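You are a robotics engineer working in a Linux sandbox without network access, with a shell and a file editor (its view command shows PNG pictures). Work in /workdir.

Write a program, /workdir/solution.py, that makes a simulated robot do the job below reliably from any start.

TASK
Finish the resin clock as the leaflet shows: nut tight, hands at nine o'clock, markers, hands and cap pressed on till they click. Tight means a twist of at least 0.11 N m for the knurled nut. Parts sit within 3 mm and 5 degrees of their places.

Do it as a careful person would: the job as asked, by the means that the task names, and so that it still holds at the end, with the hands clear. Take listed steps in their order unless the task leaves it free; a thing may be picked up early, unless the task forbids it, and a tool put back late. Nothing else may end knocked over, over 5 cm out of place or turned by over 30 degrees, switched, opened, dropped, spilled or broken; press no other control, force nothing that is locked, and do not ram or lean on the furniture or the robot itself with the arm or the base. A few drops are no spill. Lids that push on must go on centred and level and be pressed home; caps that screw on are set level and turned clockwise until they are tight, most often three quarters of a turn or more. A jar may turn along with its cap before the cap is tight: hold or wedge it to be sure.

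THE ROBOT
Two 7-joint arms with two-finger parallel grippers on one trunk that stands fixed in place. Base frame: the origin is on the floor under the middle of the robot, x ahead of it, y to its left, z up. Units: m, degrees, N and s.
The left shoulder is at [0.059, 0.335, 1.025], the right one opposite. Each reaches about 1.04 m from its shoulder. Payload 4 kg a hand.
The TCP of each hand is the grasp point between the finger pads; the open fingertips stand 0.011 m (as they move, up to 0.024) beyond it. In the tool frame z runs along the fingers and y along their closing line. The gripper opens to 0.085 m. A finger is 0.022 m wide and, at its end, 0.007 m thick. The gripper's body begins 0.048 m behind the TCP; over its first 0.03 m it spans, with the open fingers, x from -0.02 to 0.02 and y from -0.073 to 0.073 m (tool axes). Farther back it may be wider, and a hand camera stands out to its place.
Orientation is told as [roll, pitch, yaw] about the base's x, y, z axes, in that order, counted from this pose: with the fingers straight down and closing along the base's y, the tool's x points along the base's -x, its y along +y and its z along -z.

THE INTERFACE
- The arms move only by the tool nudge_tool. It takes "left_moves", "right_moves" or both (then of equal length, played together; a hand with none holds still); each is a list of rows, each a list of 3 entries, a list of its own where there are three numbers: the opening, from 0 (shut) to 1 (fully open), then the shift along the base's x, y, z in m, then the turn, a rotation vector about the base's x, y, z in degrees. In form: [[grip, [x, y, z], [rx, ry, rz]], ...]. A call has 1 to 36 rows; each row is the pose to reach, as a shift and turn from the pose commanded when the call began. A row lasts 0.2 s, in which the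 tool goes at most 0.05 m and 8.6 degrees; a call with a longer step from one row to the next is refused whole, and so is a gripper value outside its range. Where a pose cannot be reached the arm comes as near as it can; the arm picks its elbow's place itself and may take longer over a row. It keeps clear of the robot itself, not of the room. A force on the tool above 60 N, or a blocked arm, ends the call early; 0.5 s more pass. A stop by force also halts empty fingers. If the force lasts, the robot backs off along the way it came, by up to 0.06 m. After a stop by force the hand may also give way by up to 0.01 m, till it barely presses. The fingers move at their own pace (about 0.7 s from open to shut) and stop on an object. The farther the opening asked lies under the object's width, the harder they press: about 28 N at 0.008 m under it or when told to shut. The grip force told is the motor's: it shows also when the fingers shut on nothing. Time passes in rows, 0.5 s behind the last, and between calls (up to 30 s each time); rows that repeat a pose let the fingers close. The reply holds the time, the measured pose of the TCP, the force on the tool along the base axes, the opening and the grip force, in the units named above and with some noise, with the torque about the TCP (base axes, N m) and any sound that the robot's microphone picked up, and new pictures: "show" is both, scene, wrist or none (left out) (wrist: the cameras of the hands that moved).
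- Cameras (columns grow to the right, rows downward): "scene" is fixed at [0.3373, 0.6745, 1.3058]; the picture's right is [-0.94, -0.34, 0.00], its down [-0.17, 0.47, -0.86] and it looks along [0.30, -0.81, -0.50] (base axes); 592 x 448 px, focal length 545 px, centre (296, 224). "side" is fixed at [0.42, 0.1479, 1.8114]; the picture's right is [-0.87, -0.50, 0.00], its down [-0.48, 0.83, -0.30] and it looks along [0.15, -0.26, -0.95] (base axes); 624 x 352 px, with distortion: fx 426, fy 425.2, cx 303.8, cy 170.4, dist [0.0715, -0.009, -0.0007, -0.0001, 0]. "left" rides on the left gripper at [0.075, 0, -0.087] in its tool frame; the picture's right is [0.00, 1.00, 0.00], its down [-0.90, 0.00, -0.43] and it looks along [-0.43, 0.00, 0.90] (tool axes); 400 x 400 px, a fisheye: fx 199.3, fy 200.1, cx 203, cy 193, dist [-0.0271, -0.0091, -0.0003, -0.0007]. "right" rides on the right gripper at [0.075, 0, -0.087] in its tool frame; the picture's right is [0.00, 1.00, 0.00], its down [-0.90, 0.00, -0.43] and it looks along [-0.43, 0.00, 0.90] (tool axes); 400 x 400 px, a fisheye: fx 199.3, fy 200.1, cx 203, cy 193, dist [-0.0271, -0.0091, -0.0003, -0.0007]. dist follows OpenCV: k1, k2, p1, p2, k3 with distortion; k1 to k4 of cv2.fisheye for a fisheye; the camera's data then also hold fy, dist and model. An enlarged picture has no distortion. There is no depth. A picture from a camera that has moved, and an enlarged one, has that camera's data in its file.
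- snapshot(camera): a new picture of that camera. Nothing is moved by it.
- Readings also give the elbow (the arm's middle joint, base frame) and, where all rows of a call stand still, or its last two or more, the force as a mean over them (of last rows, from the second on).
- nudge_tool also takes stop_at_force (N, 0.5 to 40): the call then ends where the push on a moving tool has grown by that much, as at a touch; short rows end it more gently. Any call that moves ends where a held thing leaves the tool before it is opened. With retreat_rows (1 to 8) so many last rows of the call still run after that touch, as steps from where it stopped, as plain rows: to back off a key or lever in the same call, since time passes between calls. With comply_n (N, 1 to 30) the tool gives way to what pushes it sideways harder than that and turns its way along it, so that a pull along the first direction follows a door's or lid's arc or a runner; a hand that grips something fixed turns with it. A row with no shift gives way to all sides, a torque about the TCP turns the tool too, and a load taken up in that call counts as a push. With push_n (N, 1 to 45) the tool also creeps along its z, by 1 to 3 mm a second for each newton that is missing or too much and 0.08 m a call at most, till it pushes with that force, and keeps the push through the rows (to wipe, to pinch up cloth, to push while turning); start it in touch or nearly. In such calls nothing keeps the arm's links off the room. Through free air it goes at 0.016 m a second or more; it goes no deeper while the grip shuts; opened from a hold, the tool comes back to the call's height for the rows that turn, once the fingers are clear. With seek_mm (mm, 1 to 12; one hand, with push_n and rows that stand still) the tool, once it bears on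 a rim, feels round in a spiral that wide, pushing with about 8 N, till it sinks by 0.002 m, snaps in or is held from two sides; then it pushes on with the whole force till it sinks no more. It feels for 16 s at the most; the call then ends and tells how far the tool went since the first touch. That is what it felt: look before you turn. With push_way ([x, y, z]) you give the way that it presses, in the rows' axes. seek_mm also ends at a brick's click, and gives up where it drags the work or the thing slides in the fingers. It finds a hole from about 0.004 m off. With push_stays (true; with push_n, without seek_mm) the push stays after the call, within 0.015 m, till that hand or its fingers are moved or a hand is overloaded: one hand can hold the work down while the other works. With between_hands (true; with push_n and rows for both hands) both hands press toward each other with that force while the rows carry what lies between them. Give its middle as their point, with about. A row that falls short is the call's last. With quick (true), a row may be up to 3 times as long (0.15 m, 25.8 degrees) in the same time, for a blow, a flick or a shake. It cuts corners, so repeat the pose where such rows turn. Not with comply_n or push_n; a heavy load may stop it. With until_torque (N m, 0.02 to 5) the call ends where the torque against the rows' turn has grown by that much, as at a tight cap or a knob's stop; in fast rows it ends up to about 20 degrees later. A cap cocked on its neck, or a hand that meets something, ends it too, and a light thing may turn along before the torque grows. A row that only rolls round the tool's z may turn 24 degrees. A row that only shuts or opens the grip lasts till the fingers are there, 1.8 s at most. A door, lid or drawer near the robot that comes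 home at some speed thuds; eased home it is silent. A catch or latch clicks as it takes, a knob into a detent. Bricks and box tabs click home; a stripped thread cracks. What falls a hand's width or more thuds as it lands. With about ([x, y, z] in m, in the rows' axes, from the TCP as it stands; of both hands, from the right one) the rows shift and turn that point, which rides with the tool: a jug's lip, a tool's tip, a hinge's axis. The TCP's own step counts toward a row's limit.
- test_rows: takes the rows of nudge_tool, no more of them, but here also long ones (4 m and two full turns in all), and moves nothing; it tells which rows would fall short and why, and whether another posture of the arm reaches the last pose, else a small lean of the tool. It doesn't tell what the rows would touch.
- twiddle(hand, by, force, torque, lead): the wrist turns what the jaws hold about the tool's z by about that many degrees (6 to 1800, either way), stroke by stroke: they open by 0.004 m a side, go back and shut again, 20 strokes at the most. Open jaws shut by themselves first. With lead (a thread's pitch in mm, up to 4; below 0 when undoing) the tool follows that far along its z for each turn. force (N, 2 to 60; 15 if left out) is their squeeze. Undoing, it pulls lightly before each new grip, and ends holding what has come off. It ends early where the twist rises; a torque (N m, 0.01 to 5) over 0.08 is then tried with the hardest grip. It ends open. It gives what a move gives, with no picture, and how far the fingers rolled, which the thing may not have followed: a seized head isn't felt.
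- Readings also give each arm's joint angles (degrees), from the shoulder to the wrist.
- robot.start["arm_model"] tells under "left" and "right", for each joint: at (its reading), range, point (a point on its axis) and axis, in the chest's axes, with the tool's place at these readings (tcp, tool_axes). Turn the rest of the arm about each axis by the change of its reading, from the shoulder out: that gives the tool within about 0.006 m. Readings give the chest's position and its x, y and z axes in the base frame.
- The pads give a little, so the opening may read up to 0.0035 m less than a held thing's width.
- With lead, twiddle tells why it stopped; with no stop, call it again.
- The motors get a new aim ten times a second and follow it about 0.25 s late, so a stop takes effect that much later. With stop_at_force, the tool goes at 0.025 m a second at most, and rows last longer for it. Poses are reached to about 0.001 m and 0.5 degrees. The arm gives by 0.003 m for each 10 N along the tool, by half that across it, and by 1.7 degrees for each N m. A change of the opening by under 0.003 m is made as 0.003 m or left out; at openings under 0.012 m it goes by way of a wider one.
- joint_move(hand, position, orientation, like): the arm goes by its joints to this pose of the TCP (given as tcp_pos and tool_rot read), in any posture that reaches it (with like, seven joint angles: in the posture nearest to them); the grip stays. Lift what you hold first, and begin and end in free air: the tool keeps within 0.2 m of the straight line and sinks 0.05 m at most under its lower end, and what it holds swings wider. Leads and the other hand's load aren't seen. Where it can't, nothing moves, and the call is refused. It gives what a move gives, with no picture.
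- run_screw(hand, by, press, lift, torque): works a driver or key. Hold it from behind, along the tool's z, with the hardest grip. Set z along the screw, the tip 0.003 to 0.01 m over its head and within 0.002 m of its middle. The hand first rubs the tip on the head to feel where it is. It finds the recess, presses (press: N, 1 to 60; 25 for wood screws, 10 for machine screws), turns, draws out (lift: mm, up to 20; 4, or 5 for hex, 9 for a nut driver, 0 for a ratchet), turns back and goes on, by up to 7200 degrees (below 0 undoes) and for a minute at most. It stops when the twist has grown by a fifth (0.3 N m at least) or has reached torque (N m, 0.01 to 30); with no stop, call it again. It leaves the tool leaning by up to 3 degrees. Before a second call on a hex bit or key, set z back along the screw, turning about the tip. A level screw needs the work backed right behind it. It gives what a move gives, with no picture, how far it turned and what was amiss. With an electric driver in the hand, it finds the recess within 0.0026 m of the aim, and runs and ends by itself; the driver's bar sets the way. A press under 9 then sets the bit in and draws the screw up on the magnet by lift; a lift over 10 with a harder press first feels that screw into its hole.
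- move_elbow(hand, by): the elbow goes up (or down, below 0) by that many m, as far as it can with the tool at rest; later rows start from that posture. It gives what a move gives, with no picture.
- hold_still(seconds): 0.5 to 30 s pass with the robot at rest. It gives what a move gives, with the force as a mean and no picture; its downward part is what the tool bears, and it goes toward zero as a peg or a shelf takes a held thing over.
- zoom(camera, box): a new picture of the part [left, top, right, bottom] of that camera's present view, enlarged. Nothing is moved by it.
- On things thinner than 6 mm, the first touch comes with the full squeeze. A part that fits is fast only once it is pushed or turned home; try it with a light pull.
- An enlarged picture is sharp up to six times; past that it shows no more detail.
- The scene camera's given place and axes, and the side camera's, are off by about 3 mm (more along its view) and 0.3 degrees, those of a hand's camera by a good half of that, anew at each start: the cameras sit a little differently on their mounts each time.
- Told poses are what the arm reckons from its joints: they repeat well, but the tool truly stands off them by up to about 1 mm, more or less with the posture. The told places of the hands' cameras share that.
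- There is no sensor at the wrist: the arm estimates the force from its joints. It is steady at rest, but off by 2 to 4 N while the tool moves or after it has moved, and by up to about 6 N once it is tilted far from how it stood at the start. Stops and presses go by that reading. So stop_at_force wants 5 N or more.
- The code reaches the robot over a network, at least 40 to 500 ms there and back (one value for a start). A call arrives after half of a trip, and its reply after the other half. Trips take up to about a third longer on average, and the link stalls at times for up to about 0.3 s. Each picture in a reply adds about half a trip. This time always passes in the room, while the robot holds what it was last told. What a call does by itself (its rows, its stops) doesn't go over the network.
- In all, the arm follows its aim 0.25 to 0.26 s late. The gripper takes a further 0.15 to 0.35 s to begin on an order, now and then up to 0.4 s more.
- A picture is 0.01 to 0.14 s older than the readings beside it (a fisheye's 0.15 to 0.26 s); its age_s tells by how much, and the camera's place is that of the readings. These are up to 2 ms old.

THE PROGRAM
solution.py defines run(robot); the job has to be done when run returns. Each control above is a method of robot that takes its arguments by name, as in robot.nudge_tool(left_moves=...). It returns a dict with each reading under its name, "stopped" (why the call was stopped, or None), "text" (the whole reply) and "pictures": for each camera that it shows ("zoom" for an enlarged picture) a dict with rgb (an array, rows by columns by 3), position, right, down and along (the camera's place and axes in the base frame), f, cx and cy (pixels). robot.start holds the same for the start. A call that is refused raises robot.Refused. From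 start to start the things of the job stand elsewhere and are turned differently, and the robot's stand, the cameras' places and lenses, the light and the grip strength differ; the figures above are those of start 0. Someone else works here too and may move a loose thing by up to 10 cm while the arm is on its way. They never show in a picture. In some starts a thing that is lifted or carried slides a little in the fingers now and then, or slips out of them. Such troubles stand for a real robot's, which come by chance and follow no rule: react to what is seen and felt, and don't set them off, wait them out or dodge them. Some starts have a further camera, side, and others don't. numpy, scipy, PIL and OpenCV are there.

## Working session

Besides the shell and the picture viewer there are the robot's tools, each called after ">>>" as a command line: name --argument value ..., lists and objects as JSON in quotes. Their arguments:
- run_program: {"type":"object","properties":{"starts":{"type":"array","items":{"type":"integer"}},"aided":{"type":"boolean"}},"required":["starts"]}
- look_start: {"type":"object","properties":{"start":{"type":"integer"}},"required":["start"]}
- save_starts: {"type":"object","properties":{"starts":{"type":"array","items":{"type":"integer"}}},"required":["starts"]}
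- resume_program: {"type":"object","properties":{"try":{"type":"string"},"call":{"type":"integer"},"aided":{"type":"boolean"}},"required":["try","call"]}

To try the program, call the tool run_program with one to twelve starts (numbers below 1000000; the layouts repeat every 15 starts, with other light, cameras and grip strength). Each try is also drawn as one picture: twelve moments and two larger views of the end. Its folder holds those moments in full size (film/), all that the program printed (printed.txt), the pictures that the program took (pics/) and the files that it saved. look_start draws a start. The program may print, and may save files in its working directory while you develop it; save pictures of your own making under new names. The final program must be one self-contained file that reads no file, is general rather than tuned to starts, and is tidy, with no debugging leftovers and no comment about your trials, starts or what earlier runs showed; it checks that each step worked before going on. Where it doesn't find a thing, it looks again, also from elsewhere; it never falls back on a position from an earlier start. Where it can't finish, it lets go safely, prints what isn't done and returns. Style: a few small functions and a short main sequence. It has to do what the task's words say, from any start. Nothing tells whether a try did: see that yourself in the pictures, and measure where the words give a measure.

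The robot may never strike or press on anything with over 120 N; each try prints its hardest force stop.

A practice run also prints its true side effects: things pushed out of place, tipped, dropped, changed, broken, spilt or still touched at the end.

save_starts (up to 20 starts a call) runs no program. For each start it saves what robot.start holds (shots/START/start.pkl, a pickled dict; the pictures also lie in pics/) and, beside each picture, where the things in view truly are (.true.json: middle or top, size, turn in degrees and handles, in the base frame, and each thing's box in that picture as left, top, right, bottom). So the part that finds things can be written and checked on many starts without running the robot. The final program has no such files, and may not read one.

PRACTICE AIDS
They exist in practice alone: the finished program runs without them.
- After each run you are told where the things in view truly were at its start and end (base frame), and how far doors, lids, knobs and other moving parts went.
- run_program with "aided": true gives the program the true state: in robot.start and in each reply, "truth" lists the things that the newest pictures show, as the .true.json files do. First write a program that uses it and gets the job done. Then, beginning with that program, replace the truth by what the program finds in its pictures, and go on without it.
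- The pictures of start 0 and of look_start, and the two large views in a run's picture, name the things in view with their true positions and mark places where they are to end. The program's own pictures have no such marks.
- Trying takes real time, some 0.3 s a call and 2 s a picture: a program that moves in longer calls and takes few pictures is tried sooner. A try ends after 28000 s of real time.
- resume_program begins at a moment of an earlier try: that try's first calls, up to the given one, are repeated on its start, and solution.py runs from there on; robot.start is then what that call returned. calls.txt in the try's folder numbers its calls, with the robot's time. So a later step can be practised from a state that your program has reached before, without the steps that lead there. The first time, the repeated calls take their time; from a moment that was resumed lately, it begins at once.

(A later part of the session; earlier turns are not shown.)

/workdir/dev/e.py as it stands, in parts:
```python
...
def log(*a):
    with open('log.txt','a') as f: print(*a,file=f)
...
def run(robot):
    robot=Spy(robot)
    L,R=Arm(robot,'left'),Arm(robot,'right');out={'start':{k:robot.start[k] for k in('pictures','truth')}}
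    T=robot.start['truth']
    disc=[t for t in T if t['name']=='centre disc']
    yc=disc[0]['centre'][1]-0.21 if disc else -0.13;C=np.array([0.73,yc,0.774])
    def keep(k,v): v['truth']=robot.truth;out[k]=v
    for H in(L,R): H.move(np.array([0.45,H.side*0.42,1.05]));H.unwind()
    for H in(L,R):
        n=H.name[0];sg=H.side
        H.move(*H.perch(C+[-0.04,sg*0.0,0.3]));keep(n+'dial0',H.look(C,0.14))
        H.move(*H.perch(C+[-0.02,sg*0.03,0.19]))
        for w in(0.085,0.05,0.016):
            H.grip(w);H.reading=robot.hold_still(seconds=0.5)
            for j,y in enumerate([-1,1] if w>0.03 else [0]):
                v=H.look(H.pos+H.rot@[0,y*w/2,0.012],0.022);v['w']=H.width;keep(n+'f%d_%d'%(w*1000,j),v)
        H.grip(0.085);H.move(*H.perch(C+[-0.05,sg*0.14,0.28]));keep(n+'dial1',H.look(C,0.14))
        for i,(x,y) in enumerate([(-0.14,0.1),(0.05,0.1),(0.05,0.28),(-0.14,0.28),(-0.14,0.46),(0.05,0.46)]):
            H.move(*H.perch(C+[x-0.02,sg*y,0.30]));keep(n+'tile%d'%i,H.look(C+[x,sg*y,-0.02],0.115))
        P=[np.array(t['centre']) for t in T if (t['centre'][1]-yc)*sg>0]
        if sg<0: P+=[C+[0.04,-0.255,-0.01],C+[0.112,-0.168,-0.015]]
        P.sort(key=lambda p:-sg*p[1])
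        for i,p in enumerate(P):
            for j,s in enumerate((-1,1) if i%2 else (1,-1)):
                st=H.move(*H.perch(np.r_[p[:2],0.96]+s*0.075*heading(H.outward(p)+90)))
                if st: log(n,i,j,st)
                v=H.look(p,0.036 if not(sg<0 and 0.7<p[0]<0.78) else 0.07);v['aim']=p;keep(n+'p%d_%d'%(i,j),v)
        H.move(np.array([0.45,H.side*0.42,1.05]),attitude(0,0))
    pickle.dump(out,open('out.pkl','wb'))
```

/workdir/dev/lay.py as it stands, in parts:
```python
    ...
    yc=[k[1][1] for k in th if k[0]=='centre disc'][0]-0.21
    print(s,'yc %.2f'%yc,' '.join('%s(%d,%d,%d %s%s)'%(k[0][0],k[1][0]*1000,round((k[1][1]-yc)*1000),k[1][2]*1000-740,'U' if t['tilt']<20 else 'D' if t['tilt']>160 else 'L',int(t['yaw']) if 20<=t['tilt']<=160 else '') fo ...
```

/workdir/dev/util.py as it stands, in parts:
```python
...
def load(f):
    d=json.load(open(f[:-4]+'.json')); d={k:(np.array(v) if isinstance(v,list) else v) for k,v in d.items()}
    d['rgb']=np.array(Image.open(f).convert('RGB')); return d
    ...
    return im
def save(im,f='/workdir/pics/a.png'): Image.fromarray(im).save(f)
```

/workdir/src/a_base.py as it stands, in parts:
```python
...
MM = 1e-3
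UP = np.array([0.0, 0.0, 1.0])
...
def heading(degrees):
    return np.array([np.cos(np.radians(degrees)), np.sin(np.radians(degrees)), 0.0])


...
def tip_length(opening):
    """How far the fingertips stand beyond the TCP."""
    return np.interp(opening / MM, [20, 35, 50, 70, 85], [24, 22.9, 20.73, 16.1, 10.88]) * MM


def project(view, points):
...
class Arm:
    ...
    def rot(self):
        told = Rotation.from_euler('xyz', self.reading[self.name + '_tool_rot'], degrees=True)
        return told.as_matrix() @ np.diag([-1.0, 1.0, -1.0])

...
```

```bash
cd /workdir; cat runs/012*/log.txt 2>/dev/null | head; cat > dev/u2.py <<'E'
import sys,pickle,glob,time
from PIL import Image
G=globals()
for f in sorted(glob.glob('/workdir/src/*.py')): exec(compile(open(f).read(),f,'exec'),G)
STARTS=[106,107,108,110,111,112,114,115,116,118]
def data(s): return pickle.load(open(f'/workdir/runs/012_start{s}/out.pkl','rb'))
def save(im,f='/workdir/pics/a.png'): Image.fromarray(np.clip(im,0,255).astype(np.uint8)).save(f)
def sheet(ims,cols,size=None):
    if size: ims=[cv2.resize(i,None,fx=size/max(i.shape[:2]),fy=size/max(i.shape[:2]),interpolation=cv2.INTER_AREA) for i in ims]
    h=max(i.shape[0] for i in ims);w=max(i.shape[1] for i in ims);W=np.zeros((h*-(-len(ims)//cols),w*cols,3),np.uint8)
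    for k,i in enumerate(ims): W[k//cols*h:k//cols*h+i.shape[0],k%cols*w:k%cols*w+i.shape[1]]=i
    save(W)
def label(im,t):
    im=np.ascontiguousarray(im);cv2.putText(im,str(t),(4,18),0,0.6,(255,0,255),2);return im
E
cat > dev/t.py <<'E'
exec(open('/workdir/dev/u2.py').read())
ims=[]
for s in STARTS:
    d=data(s);yc=d['ldial0']['position'][1]
    X,Y=np.meshgrid(np.arange(0.9,0.46,-0.0013),np.arange(yc+0.58,yc-0.58,-0.0013),indexing='ij');P=np.dstack([X,Y,0*X+0.752])
    im=np.zeros(X.shape+(3,),np.uint8);best=np.full(X.shape,9.)
    for k,v in d.items():
        if 'tile' in k:
            u=project(v,P).astype(np.float32);r=np.linalg.norm(P-v['position']-[0.02,0,0],axis=2);ok=(u>0).all(2)&(u<399).all(2)&(r<best)
            im[ok]=cv2.remap(v['rgb'],u[...,0],u[...,1],cv2.INTER_LINEAR)[ok];best[ok]=r[ok]
    ims.append(label(im,s))
sheet(ims,2)
E
python3 dev/t.py
```

```text
(no output)
```

View /workdir/pics/a.png

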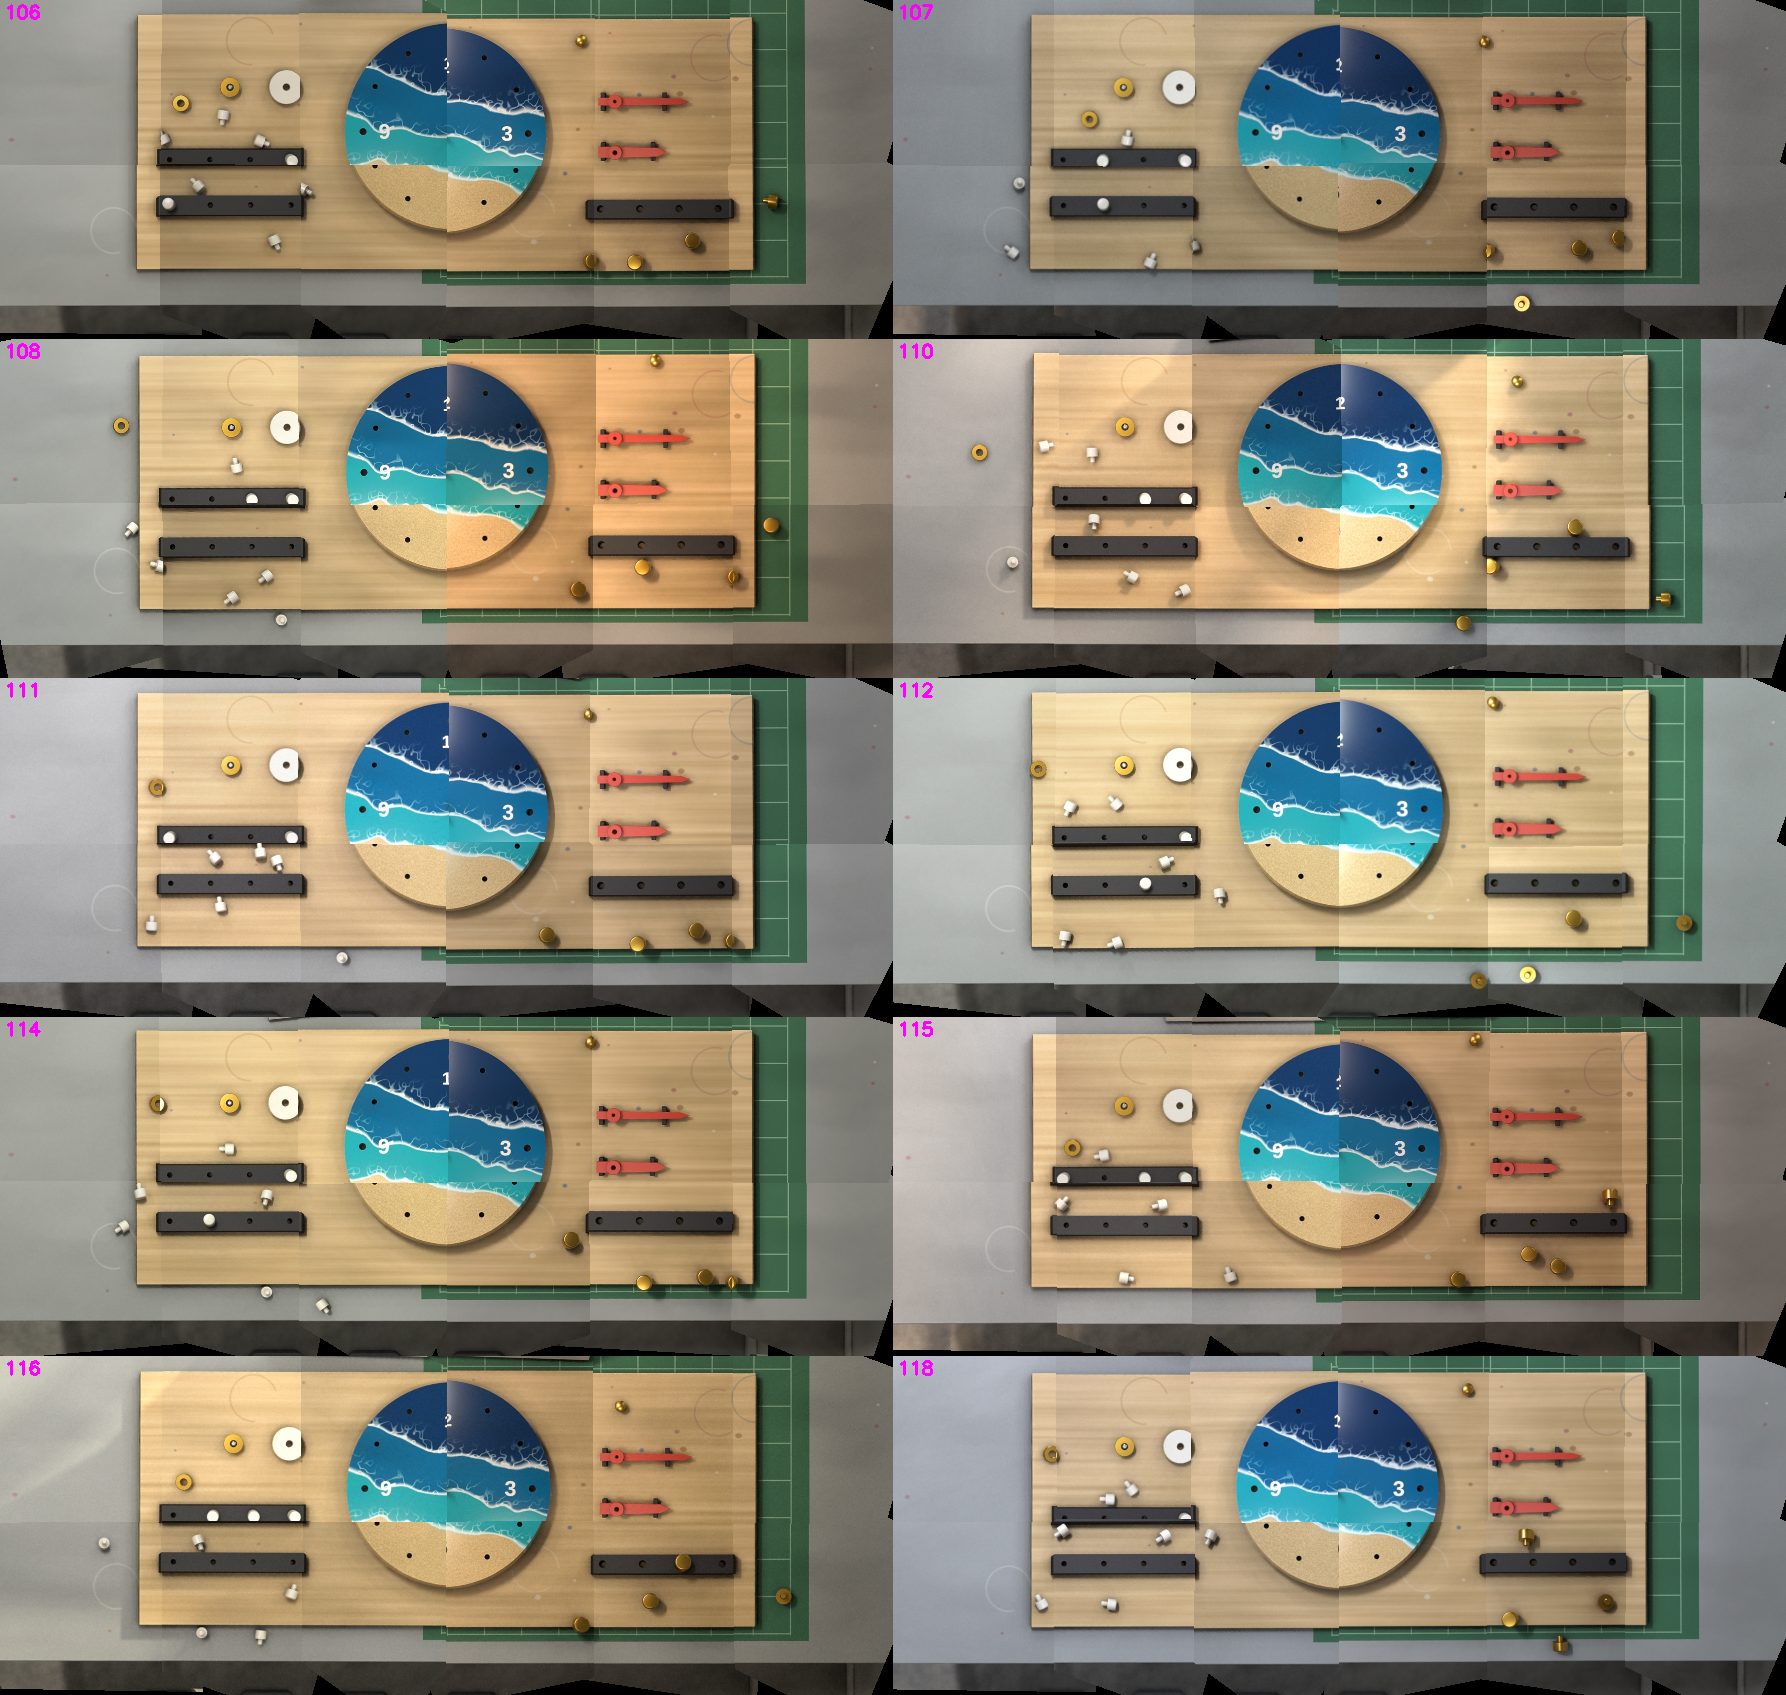

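```bash
cd /workdir
cat > src/b_vision.py <<'E'

# ---------------------------------------------------------------- shapes of the kit, in mm

# cylinders: (radius, bottom, top, rounding); rims: (x, y, z, radius, facing); blade: half of a flat outline
Shape = namedtuple('Shape', 'cylinders rims blade colour', defaults=((), (), None))
HOLES = {hour: (*(108 * heading(-30 * hour))[:2], 0, 3 if hour % 3 else 4, 1) for hour in range(1, 13)}
SHAPES = {
    'brass marker': Shape([(10, 0, 12, 2), (4, -8, 0, 0)], colour='brass'),
    'white marker': Shape([(7, 0, 11, 2), (2.8, -7.7, 0, 0)], colour='white'),
    'centre disc': Shape([(21, 0, 5, 0.5)], [(0, 0, 5, 4.5, 1)], colour='white'),
    'washer': Shape([(12.5, 0, 2, 0.3)], [(0, 0, 2, 4.7, 1)]),
    'nut': Shape([(10.2, 0, 8, 0.5)], [(0, 0, 8, 4.5, 1), (0, 0, 0, 4.5, -1)], colour='brass'),
    'hour hand': Shape([(9, 0, 7, 0.5)], [(0, 0, 7, 2.9, 1)], [(-21.5, 7), (0, 7), (53, 5.5), (65.5, 0)], 'red'),
    'minute hand': Shape([(9, 0, 7, 0.5)], [(0, 0, 7, 2, 1)], [(-21, 5), (0, 5), (83, 4.2), (95.5, 0)], 'red'),
    'cap': Shape([(7.5, 0, 8.5, 0)], colour='brass'),
    'dial': Shape([], [(0, 0, 0, 135, 1), *HOLES.values()]),
}
SHAFT = [(4, 0, 13.5, 0), (2.7, 15.5, 23, 0.8), (1.8, 23, 30.5, 0.6), (1.2, 30.5, 35.5, 0.6)]
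BLADE_THICKNESS = 2.5


def arc(radius, start, end):
    count = int(np.clip((end - start) * radius, 2, 120))
    turns = start + (np.arange(count) + 0.5) * (end - start) / count
    return np.c_[np.cos(turns), np.sin(turns), 0 * turns]


def outline(shape, pos, rot, eye):
    """Points on the edges that are seen from `eye`, and their outward normals across the line of sight."""
    eye = rot.T @ (eye - pos) / MM
    azimuth, distance = np.arctan2(eye[1], eye[0]), np.hypot(eye[0], eye[1])
    points, normals = [], []

    def add(line, tangent, outside, rounding=0):
        normal = np.cross(tangent, eye - line)
        normal *= np.sign(np.sum(normal * outside, 1, keepdims=True)) / np.linalg.norm(normal, axis=1, keepdims=True)
        points.append(line + rounding * normal)
        normals.append(normal)

    for radius, bottom, top, rounding in shape.cylinders:
        graze = np.arccos(min(1, radius / distance))
        for level, blunt, facing in ((top, rounding, 1), (bottom, 0, -1)):
            far_side = (eye[2] - level) * facing > 0
            ring = arc(radius, *azimuth + np.array([graze, 2 * np.pi - graze] if far_side else [-graze, graze]))
            add(ring * (radius - blunt) + UP * (level - facing * blunt), np.cross(UP, ring), ring + facing * UP, blunt)
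        count = round((top - rounding - bottom) * distance / np.linalg.norm(eye))
        for flank in (azimuth + graze, azimuth - graze) if count else ():
            out = heading(np.degrees(flank))
            add(radius * out + np.outer(bottom + (np.arange(count) + 0.5) * (top - rounding - bottom) / count, UP), UP, out)
    for *middle, radius, facing in shape.rims:
        if (eye[2] - middle[2]) * facing > 0.2 * distance:
            ring = arc(radius, 0, 2 * np.pi)
            add(middle + ring * radius, np.cross(UP, ring), ring)
    corners = np.array([(x, y, 0) for x, y in shape.blade] + [(x, -y, 0) for x, y in shape.blade[-2::-1]])
    for start, end in zip(corners, np.roll(corners, -1, 0)):
        out = np.cross(UP, end - start)
        line = np.linspace(start, end, int(np.linalg.norm(end - start) / 2) + 2)[1:-1]
        add(line + UP * BLADE_THICKNESS * (out @ (eye - start) < 0), end - start, out)

    points, normals = np.vstack(points), np.vstack(normals)
    sight = (eye - points) / np.linalg.norm(eye - points, axis=1, keepdims=True)
    rays = (points + 0.2 * normals)[:, None] + sight[:, None] * np.arange(0.4, 30, 0.7)[:, None]
    spread, level = np.hypot(rays[..., 0], rays[..., 1]), rays[..., 2]
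    seen = np.ones(len(points), bool)
    for radius, bottom, top, rounding in shape.cylinders:
        seen &= ~((spread < radius - 0.3 * rounding) & (level > bottom) & (level < top - 0.5 * rounding)).any(1)
    return pos + points[seen] @ rot.T * MM, normals[seen] @ rot.T


# ---------------------------------------------------------------- matching shapes to pictures

def sample(image, pixels, border=cv2.BORDER_REPLICATE):
    return cv2.remap(image, pixels.astype(np.float32), None, cv2.INTER_LINEAR, borderMode=border)


def tones(view):
    """Log brightness, warmth and greenness; their steps do not depend on the exposure."""
    if 'tones' not in view:
        red, green, blue = cv2.split(np.log(cv2.GaussianBlur(view['rgb'].astype(np.float32), (0, 0), 1) + 20))
        view['tones'] = np.dstack([(red + green + blue) / 3, 1.5 * (red - blue), 1.5 * green - 0.75 * (red + blue)])
    return view['tones']


def edge_maps(view, blur):
    """How clearly an edge runs through each pixel, for eight directions."""
    if ('edges', blur) not in view:
        smooth = cv2.GaussianBlur(tones(view), (0, 0), blur)
        across, down = np.gradient(smooth, axis=(1, 0))
        slopes = np.array([np.linalg.norm(across * np.cos(a) + down * np.sin(a), axis=2) * blur
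                           for a in np.arange(8) * np.pi / 8])
        sharp = np.maximum(slopes - np.roll(slopes, 4, 0), 0)
        view['edges', blur] = np.pad(sharp / (sharp + 0.025), ((0, 0), (1, 1), (1, 1)))
    return view['edges', blur]


def search(shape, views, pos, rot, span, step):
    """Slides the shape over a level grid; returns the best edge support (0 to 1) and its place."""
    ticks = np.arange(-round(span / step), round(span / step) + 1) * step
    shifts = np.stack(np.meshgrid(ticks, ticks, [0.0]), -1).reshape(-1, 3)
    support = 0
    for view in views:
        points, normals = outline(shape, pos, rot, view['position'])
        towards = project(view, points + normals * step) - project(view, points)
        maps = edge_maps(view, max(1, round(0.5 * np.median(np.linalg.norm(towards, axis=1)))))
        direction = np.round(np.arctan2(towards[:, 1], towards[:, 0]) * 8 / np.pi).astype(int) % 8
        pixels = np.clip(project(view, points + shifts[:, None]) + 1.5, 0, np.array(maps.shape[:0:-1]) - 1).astype(int)
        support += maps[direction, pixels[..., 1], pixels[..., 0]].mean(1) / len(views)
    return support.max(), pos + shifts[support.argmax()]


def edge_offsets(view, points, normals, reach):
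    """Distance along each normal to the clearest edge within reach, and a weight for it."""
    steps = np.linspace(-reach, reach, 41)
    pixels = project(view, points[:, None] + normals[:, None] * steps[:, None])
    profile = sample(tones(view), pixels)
    pitch = np.linalg.norm(pixels[:, -1] - pixels[:, 0], axis=1, keepdims=True) / 40
    slope, steps = np.linalg.norm(profile[:, 2:] - profile[:, :-2], axis=2) / (2 * pitch), steps[1:-1]
    best = (slope * np.exp(-(steps / reach) ** 2)).argmax(1)[:, None]
    peak = np.take_along_axis(slope, best, 1)
    mass = np.maximum(slope - 0.6 * peak, 0) * (abs(np.arange(39) - best) * pitch < 3)
    inside = ((pixels[:, 20] > 2) & (pixels[:, 20] < np.array(view['rgb'].shape[1::-1]) - 3)).all(1)
    return mass @ steps / (mass.sum(1) + 1e-9), inside * peak[:, 0] ** 2 / (peak[:, 0] ** 2 + 0.02 ** 2)


def solve(slopes, offsets, weights, reach, stiffness, drift):
    """Least squares that disregards stray edges and is drawn back to the first guess."""
    change = np.zeros(slopes.shape[1])
    for _ in range(4):
        weighted = slopes.T * weights / (1 + ((offsets - slopes @ change) / (0.25 * reach)) ** 2)
        change = np.linalg.solve(weighted @ slopes + np.diag(stiffness), weighted @ offsets - stiffness * drift)
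    return change


def refine(shape, views, pos, rot, leeway, reaches=(1.5, 1, 1, 0.7, 0.7)):
    """Fits the pose to the edges. Leeway: mm along and degrees about x, y, z. Returns (match, pos, rot)."""
    stiffness = (0.3 * MM / np.r_[np.array(leeway[:3]) * MM, np.radians(leeway[3:])]) ** 2
    drift = np.zeros(6)
    for reach in np.array(reaches) * MM:
        place, axes, rows = pos + drift[:3], Rotation.from_rotvec(drift[3:]).as_matrix() @ rot, []
        for view in views:
            points, normals = outline(shape, place, axes, view['position'])
            rows.append(np.c_[(normals, np.cross(points - place, normals), *edge_offsets(view, points, normals, reach))])
        slopes, offsets, weights = np.split(np.vstack(rows), [6, 7], 1)
        change = solve(slopes, offsets[:, 0], weights[:, 0], reach, stiffness, drift)
        drift += change
    match = np.mean(weights[:, 0] * np.exp(-((offsets[:, 0] - slopes @ change) / (0.35 * MM)) ** 2))
    return match, pos + drift[:3], Rotation.from_rotvec(drift[3:]).as_matrix() @ rot


def finger_outline(view, opening):
    """Edges of the two pads as this hand's camera sees them: points and normals."""
    lines = []
    for side in (1, -1):
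        y, tip = side * opening / 2 / MM, tip_length(opening) / MM
        lines += [([x, y, tip], [1, 0, 0]) for x in np.arange(-7.5, 6.5)]
        lines += [([-11, y, tip - back], [0, 0, 1]) for back in np.arange(4, 12)]
        lines += [([10.7, y + side * out, tip - 1.07], [0, 1, 0]) for out in np.arange(0.7, 6, 0.35)]
    points, tangents = np.array(lines).transpose(1, 0, 2) @ view['rot'].T
    points = view['tcp'] + points * MM
    normals = np.cross(tangents, view['position'] - points)
    return points, normals / np.linalg.norm(normals, axis=1, keepdims=True)


def mount_error(pictures):
    """The camera's offset on its mount, from (view, opening) pairs that show the fingertips."""
    error = np.zeros(3)
    for reach in np.array([5, 4, 3, 1.5, 0.7, 0.5]) * MM:
        rows = []
        for view, opening in pictures:
            view = dict(view, position=view['position'] + view['rot'] @ error, tones=tones(view))
            points, normals = finger_outline(view, opening)
            rows.append(np.c_[(-normals @ view['rot'], *edge_offsets(view, points, normals, reach))])
        slopes, offsets, weights = np.split(np.vstack(rows), [3, 4], 1)
        error += solve(slopes, offsets[:, 0], weights[:, 0], reach, np.full(3, 1e-3), error)
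    return error

E
cat >> dev/u2.py <<'E'
def cal(s):
    d=data(s)
    for h in 'lr':
        e=mount_error([(v,v['w']) for k,v in d.items() if k[:2]==h+'f']);d[h+'err']=e
        for k,v in d.items():
            if k[0]==h and isinstance(v,dict): v['position']=v['position']+v['rot']@e
    return d
def draw(v,shape,pos,rot,z=1):
    im=cv2.resize(v['rgb'],None,fx=z,fy=z,interpolation=cv2.INTER_CUBIC)
    for u in (project(v,outline(shape,pos,rot,v['position'])[0])+0.5)*z-0.5: cv2.circle(im,tuple(int(round(k)) for k in u),1 if z>1 else 0,(0,255,0),-1)
    return im
YC={0:-.13,1:-.13,2:-.13,3:.02,4:-.08,5:-.08,6:-.18,7:-.18,8:-.13,9:-.08,10:-.13,11:-.13,12:-.08,13:-.13,14:.02}
np.set_printoptions(suppress=True,linewidth=170,precision=2)
E
cat > dev/t.py <<'E'
exec(open('/workdir/dev/u2.py').read())
ims=[]
for s in STARTS:
    d=cal(s);C=np.array([0.73,YC[s%15],0.774])
    for h in 'lr':
        V=[d[h+'dial0'],d[h+'dial1']]
        m,p,r=refine(SHAPES['dial'],V,C,np.eye(3),(9,9,9,.3,.3,3),(3,3,2,1.5,1))
        m2,p2,r2=refine(Shape([],list(HOLES.values())),V,p,r,(9,9,9,.3,.3,3),(1.5,1,1))
        res=[np.median(abs(edge_offsets(v,*finger_outline(v,v['w']),0.0007)[0][edge_offsets(v,*finger_outline(v,v['w']),0.0007)[1]>0]))*1000 for k,v in d.items() if k[:2]==h+'f']
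        X,M=outline(Shape([],[(0,0,0,135,1)]),p2,r2,V[0]['position'])
        print(s,h,d[h+'err']*1000,np.round(max(res),2),'dial %.2f'%m,(p-C)*1000,'%.2f'%m2,(p2-C)*1000,Rotation.from_matrix(r2).as_rotvec(degrees=True),np.median(edge_offsets(V[0],X,M,0.003)[0]).round(4))
    if len(ims)<4: ims+=[draw(v,SHAPES['dial'],p2,r2,2) for v in V]
sheet(ims[:2],2)
E
python3 dev/t.py
```

```text
106 l [0.51 0.44 2.45] 0.24 dial 0.37 [ 2.82 -1.28 -4.52] 0.51 [ 3.04 -0.62 -2.67] [ 0.16  0.74 -0.29] -0.002
106 r [ 3.71  0.54 -5.03] 0.34 dial 0.39 [ 0.45  3.38 -2.09] 0.47 [ 0.4   3.09 -1.14] [-0.11 -0.26  0.07] -0.0026
107 l [-0.02 -0.28  1.68] 0.22 dial 0.42 [ 2.48 -1.61 -3.63] 0.48 [ 2.67 -1.3  -2.97] [-0.43  0.53 -0.14] -0.001
107 r [ 2.06 -0.16 -1.05] 0.31 dial 0.35 [ 1.67  1.96 -2.88] 0.45 [ 1.53  1.48 -1.72] [ 0.65 -0.02 -0.02] -0.0027
108 l [ 1.99 -1.48 -1.17] 0.31 dial 0.42 [ 1.27 -0.07 -2.4 ] 0.51 [ 1.24  0.21 -1.87] [ 0.39 -0.16  0.23] -0.0027
108 r [-0.45 -0.89 -0.13] 0.18 dial 0.36 [ 0.29  2.68 -2.33] 0.42 [ 0.22  2.37 -1.33] [-0.37 -0.29 -0.11] -0.0026
110 l [ 2.25  0.41 -1.25] 0.3 dial 0.35 [ 2.67 -1.82 -2.38] 0.49 [ 2.84 -1.34 -0.76] [ 0.26  0.51 -0.07] -0.0027
110 r [ 0.87 -0.61 -2.28] 0.17 dial 0.34 [ 2.2   0.28 -2.59] 0.43 [ 2.29 -0.07 -2.09] [-0.3   0.34 -0.17] -0.0027
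111 l [ 0.3   0.71 -1.06] 0.25 dial 0.42 [ 1.28 -1.41 -1.65] 0.53 [ 1.44 -1.24 -1.58] [ 0.05 -0.63  0.08] -0.0027
111 r [1.87 0.1  1.48] 0.3 dial 0.39 [ 0.87  1.47 -1.42] 0.45 [ 0.73  1.16 -0.61] [-0.11 -0.13  0.19] -0.0026
112 l [0.02 0.02 0.31] 0.21 dial 0.38 [ 2.46 -2.34 -2.19] 0.47 [ 2.85 -2.16 -1.62] [-0.53  0.29  0.07] -0.0014
112 r [-1.88  0.18  4.49] 0.27 dial 0.35 [ 2.14 -0.37 -3.02] 0.46 [ 2.17 -0.76 -2.09] [-0.41 -0.22 -0.2 ] -0.0025
114 l [-0.95  0.19 -0.54] 0.28 dial 0.42 [ 2.94 -0.06 -2.49] 0.51 [ 2.88  0.35 -1.42] [ 0.36 -0.16  0.02] -0.0027
114 r [-1.04  0.95  0.9 ] 0.28 dial 0.33 [ 2.07  2.64 -2.6 ] 0.48 [ 2.11  2.23 -0.75] [-0.24  0.12 -0.14] -0.0026
115 l [ 1.45 -1.91 -1.04] 0.18 dial 0.38 [ 1.03 -0.2  -2.65] 0.45 [ 1.15  0.09 -2.31] [ 0.3  -0.07  0.15] -0.0026
115 r [ 0.46  1.34 -0.89] 0.35 dial 0.40 [ 0.93  1.31 -1.04] 0.47 [ 0.85  1.03 -0.48] [-0.02 -0.12 -0.04] -0.0026
116 l [-0.48 -1.15 -0.59] 0.35 dial 0.39 [ 0.96 -1.14 -2.32] 0.46 [ 1.09 -0.94 -2.03] [ 0.17 -0.25 -0.14] -0.0026
116 r [ 0.76 -0.08  1.75] 0.28 dial 0.36 [ 1.69 -0.42 -2.87] 0.44 [ 1.66 -0.88 -1.84] [-0.28  0.18  0.09] -0.0027
118 l [ 2.69 -0.82  0.01] 0.2 dial 0.37 [ 2.81 -1.28 -3.52] 0.49 [ 2.96 -0.68 -1.87] [-0.07  1.09 -0.07] -0.0013
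118 r [ 1.    1.29 -1.91] 0.37 dial 0.36 [ 1.31  1.44 -1.79] 0.42 [ 1.11  1.15 -0.7 ] [-0.06 -0.02  0.04] -0.0026
```

```bash
cd /workdir && cat > dev/t.py <<'E'
exec(open('/workdir/dev/u2.py').read())
ims=[]
d=cal(106);C=np.array([0.73,-0.13,0.774])
for k in('lf85_0','lf85_1','lf50_0','lf16_0'):
    v=d[k];im=cv2.resize(v['rgb'],None,fx=2,fy=2,interpolation=cv2.INTER_CUBIC);X,M=finger_outline(v,v['w']);o,w=edge_offsets(v,X,M,0.0007)
    for u in project(v,X)*2+0.5: cv2.circle(im,tuple(int(round(k)) for k in u),1,(0,255,0),-1)
    print(k,v['w'],[np.round(np.median(o[a:b])*1000,2) for a,b in((0,14),(14,22),(22,38),(38,52),(52,60),(60,76))])
    ims.append(im[:600,100:700])
for k in('ldial0','rdial1'): ims.append(draw(d[k],SHAPES['dial'],C,np.eye(3),2)[100:700,100:700])
sheet(ims,3)
E
python3 dev/t.py
```

```text
lf85_0 0.0851 [np.float64(0.0), np.float64(-0.04), np.float64(-0.41), np.float64(0.01), np.float64(-0.55), np.float64(0.18)]
lf85_1 0.0851 [np.float64(-0.04), np.float64(0.51), np.float64(0.26), np.float64(-0.02), np.float64(-0.06), np.float64(0.17)]
lf50_0 0.0503 [np.float64(0.0), np.float64(-0.03), np.float64(0.03), np.float64(0.08), np.float64(-0.34), np.float64(-0.04)]
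lf16_0 0.0163 [np.float64(0.06), np.float64(0.17), np.float64(-0.02), np.float64(-0.01), np.float64(-0.15), np.float64(-0.05)]
```

View /workdir/pics/a.png

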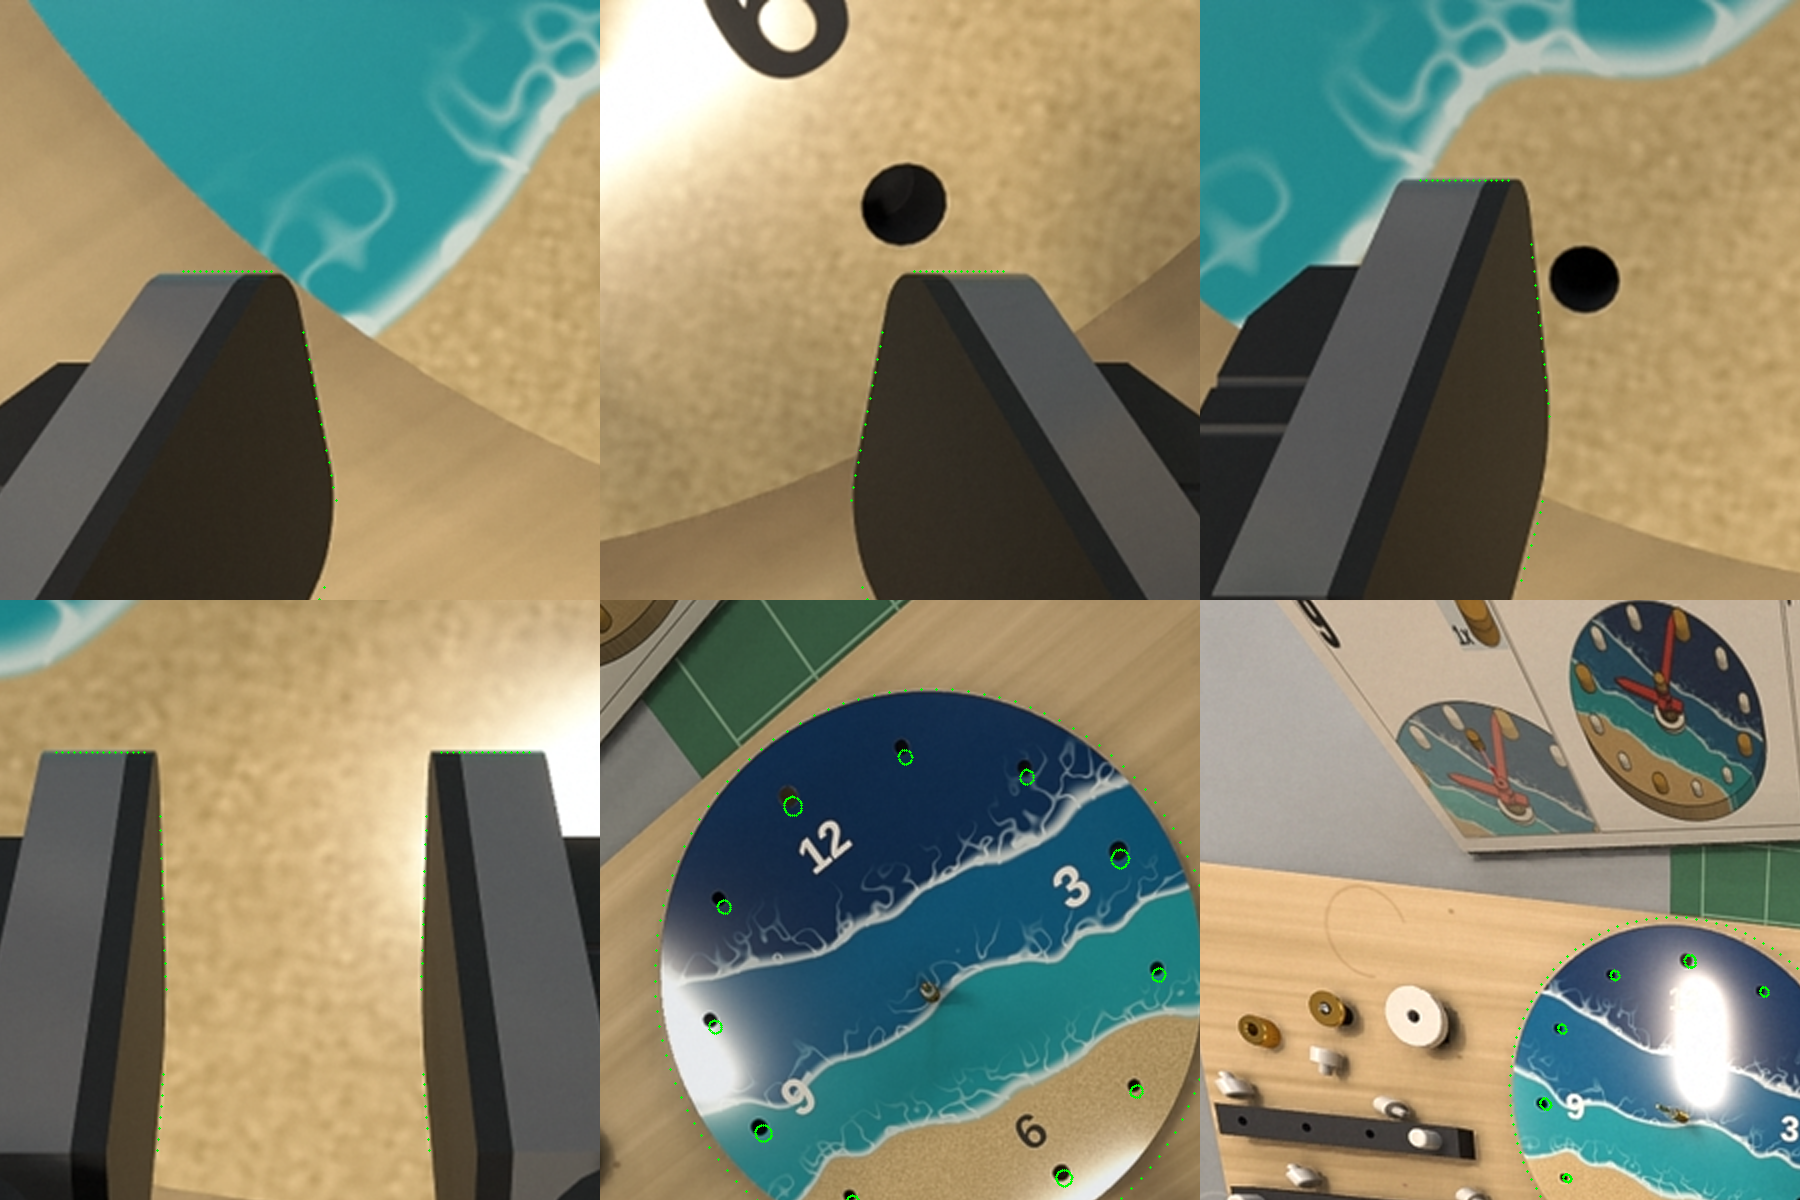

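```bash
cd /workdir && sed -i "s/(0, 0, 0, 135, 1)/(0, 0, 0, 130, 1)/" src/b_vision.py && python3 - <<'E'
s=open('src/b_vision.py').read()
s=s.replace("for x in np.arange(-7.5, 6.5)]","for x in np.arange(-7.5, 6.5)]").replace("([-11, y, tip - back]","([-11.55, y, tip - back]").replace("([10.7, y + side * out, tip - 1.07]","([9.95, y + side * out, tip - 1.7]")
open('src/b_vision.py','w').write(s)
E
cat > dev/t.py <<'E'
exec(open('/workdir/dev/u2.py').read())
A=[];E=[]
for s in STARTS:
    d=cal(s);C=np.array([0.73,YC[s%15],0.774])
    for h in 'lr':
        o=[]
        for k in('dial0','dial1'):
            v=d[h+k];m,p=search(SHAPES['dial'],[v],C,np.eye(3),0.01,0.001)
            m,p,r=refine(SHAPES['dial'],[v],p,np.eye(3),(9,9,9,.01,.01,3),(2,1.5,1))
            o+=[round(m,2),v['rot'].T@(p-C)*1000]
        print(s,h,d[h+'err']*1000,*o);E.append(d[h+'err']*1000)
        row=[]
        for k,v in d.items():
            if k[:2]==h+'f':
                of,w=edge_offsets(v,*finger_outline(v,v['w']),0.0007)
                row+=[np.median(of[a:b][w[a:b]>0])*1000 if (w[a:b]>0).any() else np.nan for a,b in(((38,52),(52,60),(60,76)) if k[-1]=='0' else ((0,14),(14,22),(22,38)))]
        A.append(row)
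print(np.nanmedian(A,0).reshape(-1,3),np.nanstd(A,0).reshape(-1,3),np.mean(E,0),np.std(E,0))
E
python3 dev/t.py 2>&1 | grep -v Warn
```

```text
106 l [-0.63  0.44  2.45] 0.51 [ 2.   -1.63  0.32] 0.58 [ 0.08 -1.65  2.37]
106 r [ 2.57  0.54 -5.04] 0.54 [-0.64 -3.03  1.26] 0.61 [-1.11 -2.95  0.82]
107 l [-1.16 -0.28  1.68] 0.47 [ 3.34 -1.57  0.15] 0.63 [-0.44 -0.28  2.06]
107 r [ 0.93 -0.19 -1.08] 0.51 [-0.18 -2.07  0.81] 0.58 [-0.32 -0.28  0.66]
108 l [ 0.85 -1.48 -1.17] 0.55 [-1.21 -0.78  1.71] 0.62 [-0.75 -0.76  2.77]
108 r [-1.56 -0.89 -0.15] 0.49 [-0.82 -2.02  1.45] 0.56 [-1.17 -2.72  1.54]
110 l [ 1.12  0.41 -1.27] 0.49 [0.54 0.16 1.07] 0.57 [ 2.56 -1.02  1.58]
110 r [-0.25 -0.6  -2.29] 0.48 [-0.39  0.65  1.7 ] 0.6 [-0.58  0.53  2.59]
111 l [-0.82  0.71 -1.05] 0.5 [-0.49 -0.17  1.52] 0.64 [0.14 0.15 2.03]
111 r [0.76 0.09 1.43] 0.52 [-0.7  -0.76  0.73] 0.6 [-1.62 -1.17  0.63]
112 l [-1.1   0.02  0.3 ] 0.51 [ 4.26 -1.05 -1.16] 0.63 [0.84 0.18 0.94]
112 r [-3.    0.17  4.48] 0.45 [-0.42  1.19  0.41] 0.58 [-0.36  2.09  2.17]
114 l [-2.07  0.19 -0.55] 0.53 [-0.02 -1.3   1.04] 0.61 [ 0.9  -2.74  2.68]
114 r [-2.16  0.95  0.9 ] 0.51 [ 0.69 -1.62  1.22] 0.56 [ 0.81 -1.56  0.49]
115 l [ 0.32 -1.91 -1.04] 0.5 [-1.82 -0.69  1.28] 0.57 [-1.36 -0.76  2.3 ]
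115 r [-0.67  1.33 -0.89] 0.54 [-0.48 -0.77  0.54] 0.6 [-1.15 -1.32  0.64]
116 l [-1.59 -1.15 -0.6 ] 0.48 [-1.02  0.01  1.6 ] 0.6 [-1.    0.28  2.12]
116 r [-0.36 -0.07  1.73] 0.51 [-1.31  0.7   1.45] 0.58 [-0.19  2.17  2.08]
118 l [ 1.55 -0.83  0.01] 0.48 [ 2.5  -1.92  0.22] 0.63 [ 0.76 -1.16  1.61]
118 r [-0.12  1.28 -1.94] 0.48 [-0.32 -0.4   1.51] 0.58 [-1.46 -1.4   1.02]
[[ 0.   -0.23  0.21]
 [-0.02  0.28  0.12]
 [ 0.11 -0.09 -0.01]
 [-0.15  0.1  -0.08]
 [ 0.01 -0.02 -0.  ]] [[0.02 0.09 0.13]
 [0.02 0.06 0.11]
 [0.02 0.06 0.07]
 [0.03 0.04 0.06]
 [0.09 0.08 0.05]] [-0.37 -0.06 -0.2 ] [1.36 0.85 1.95]
```

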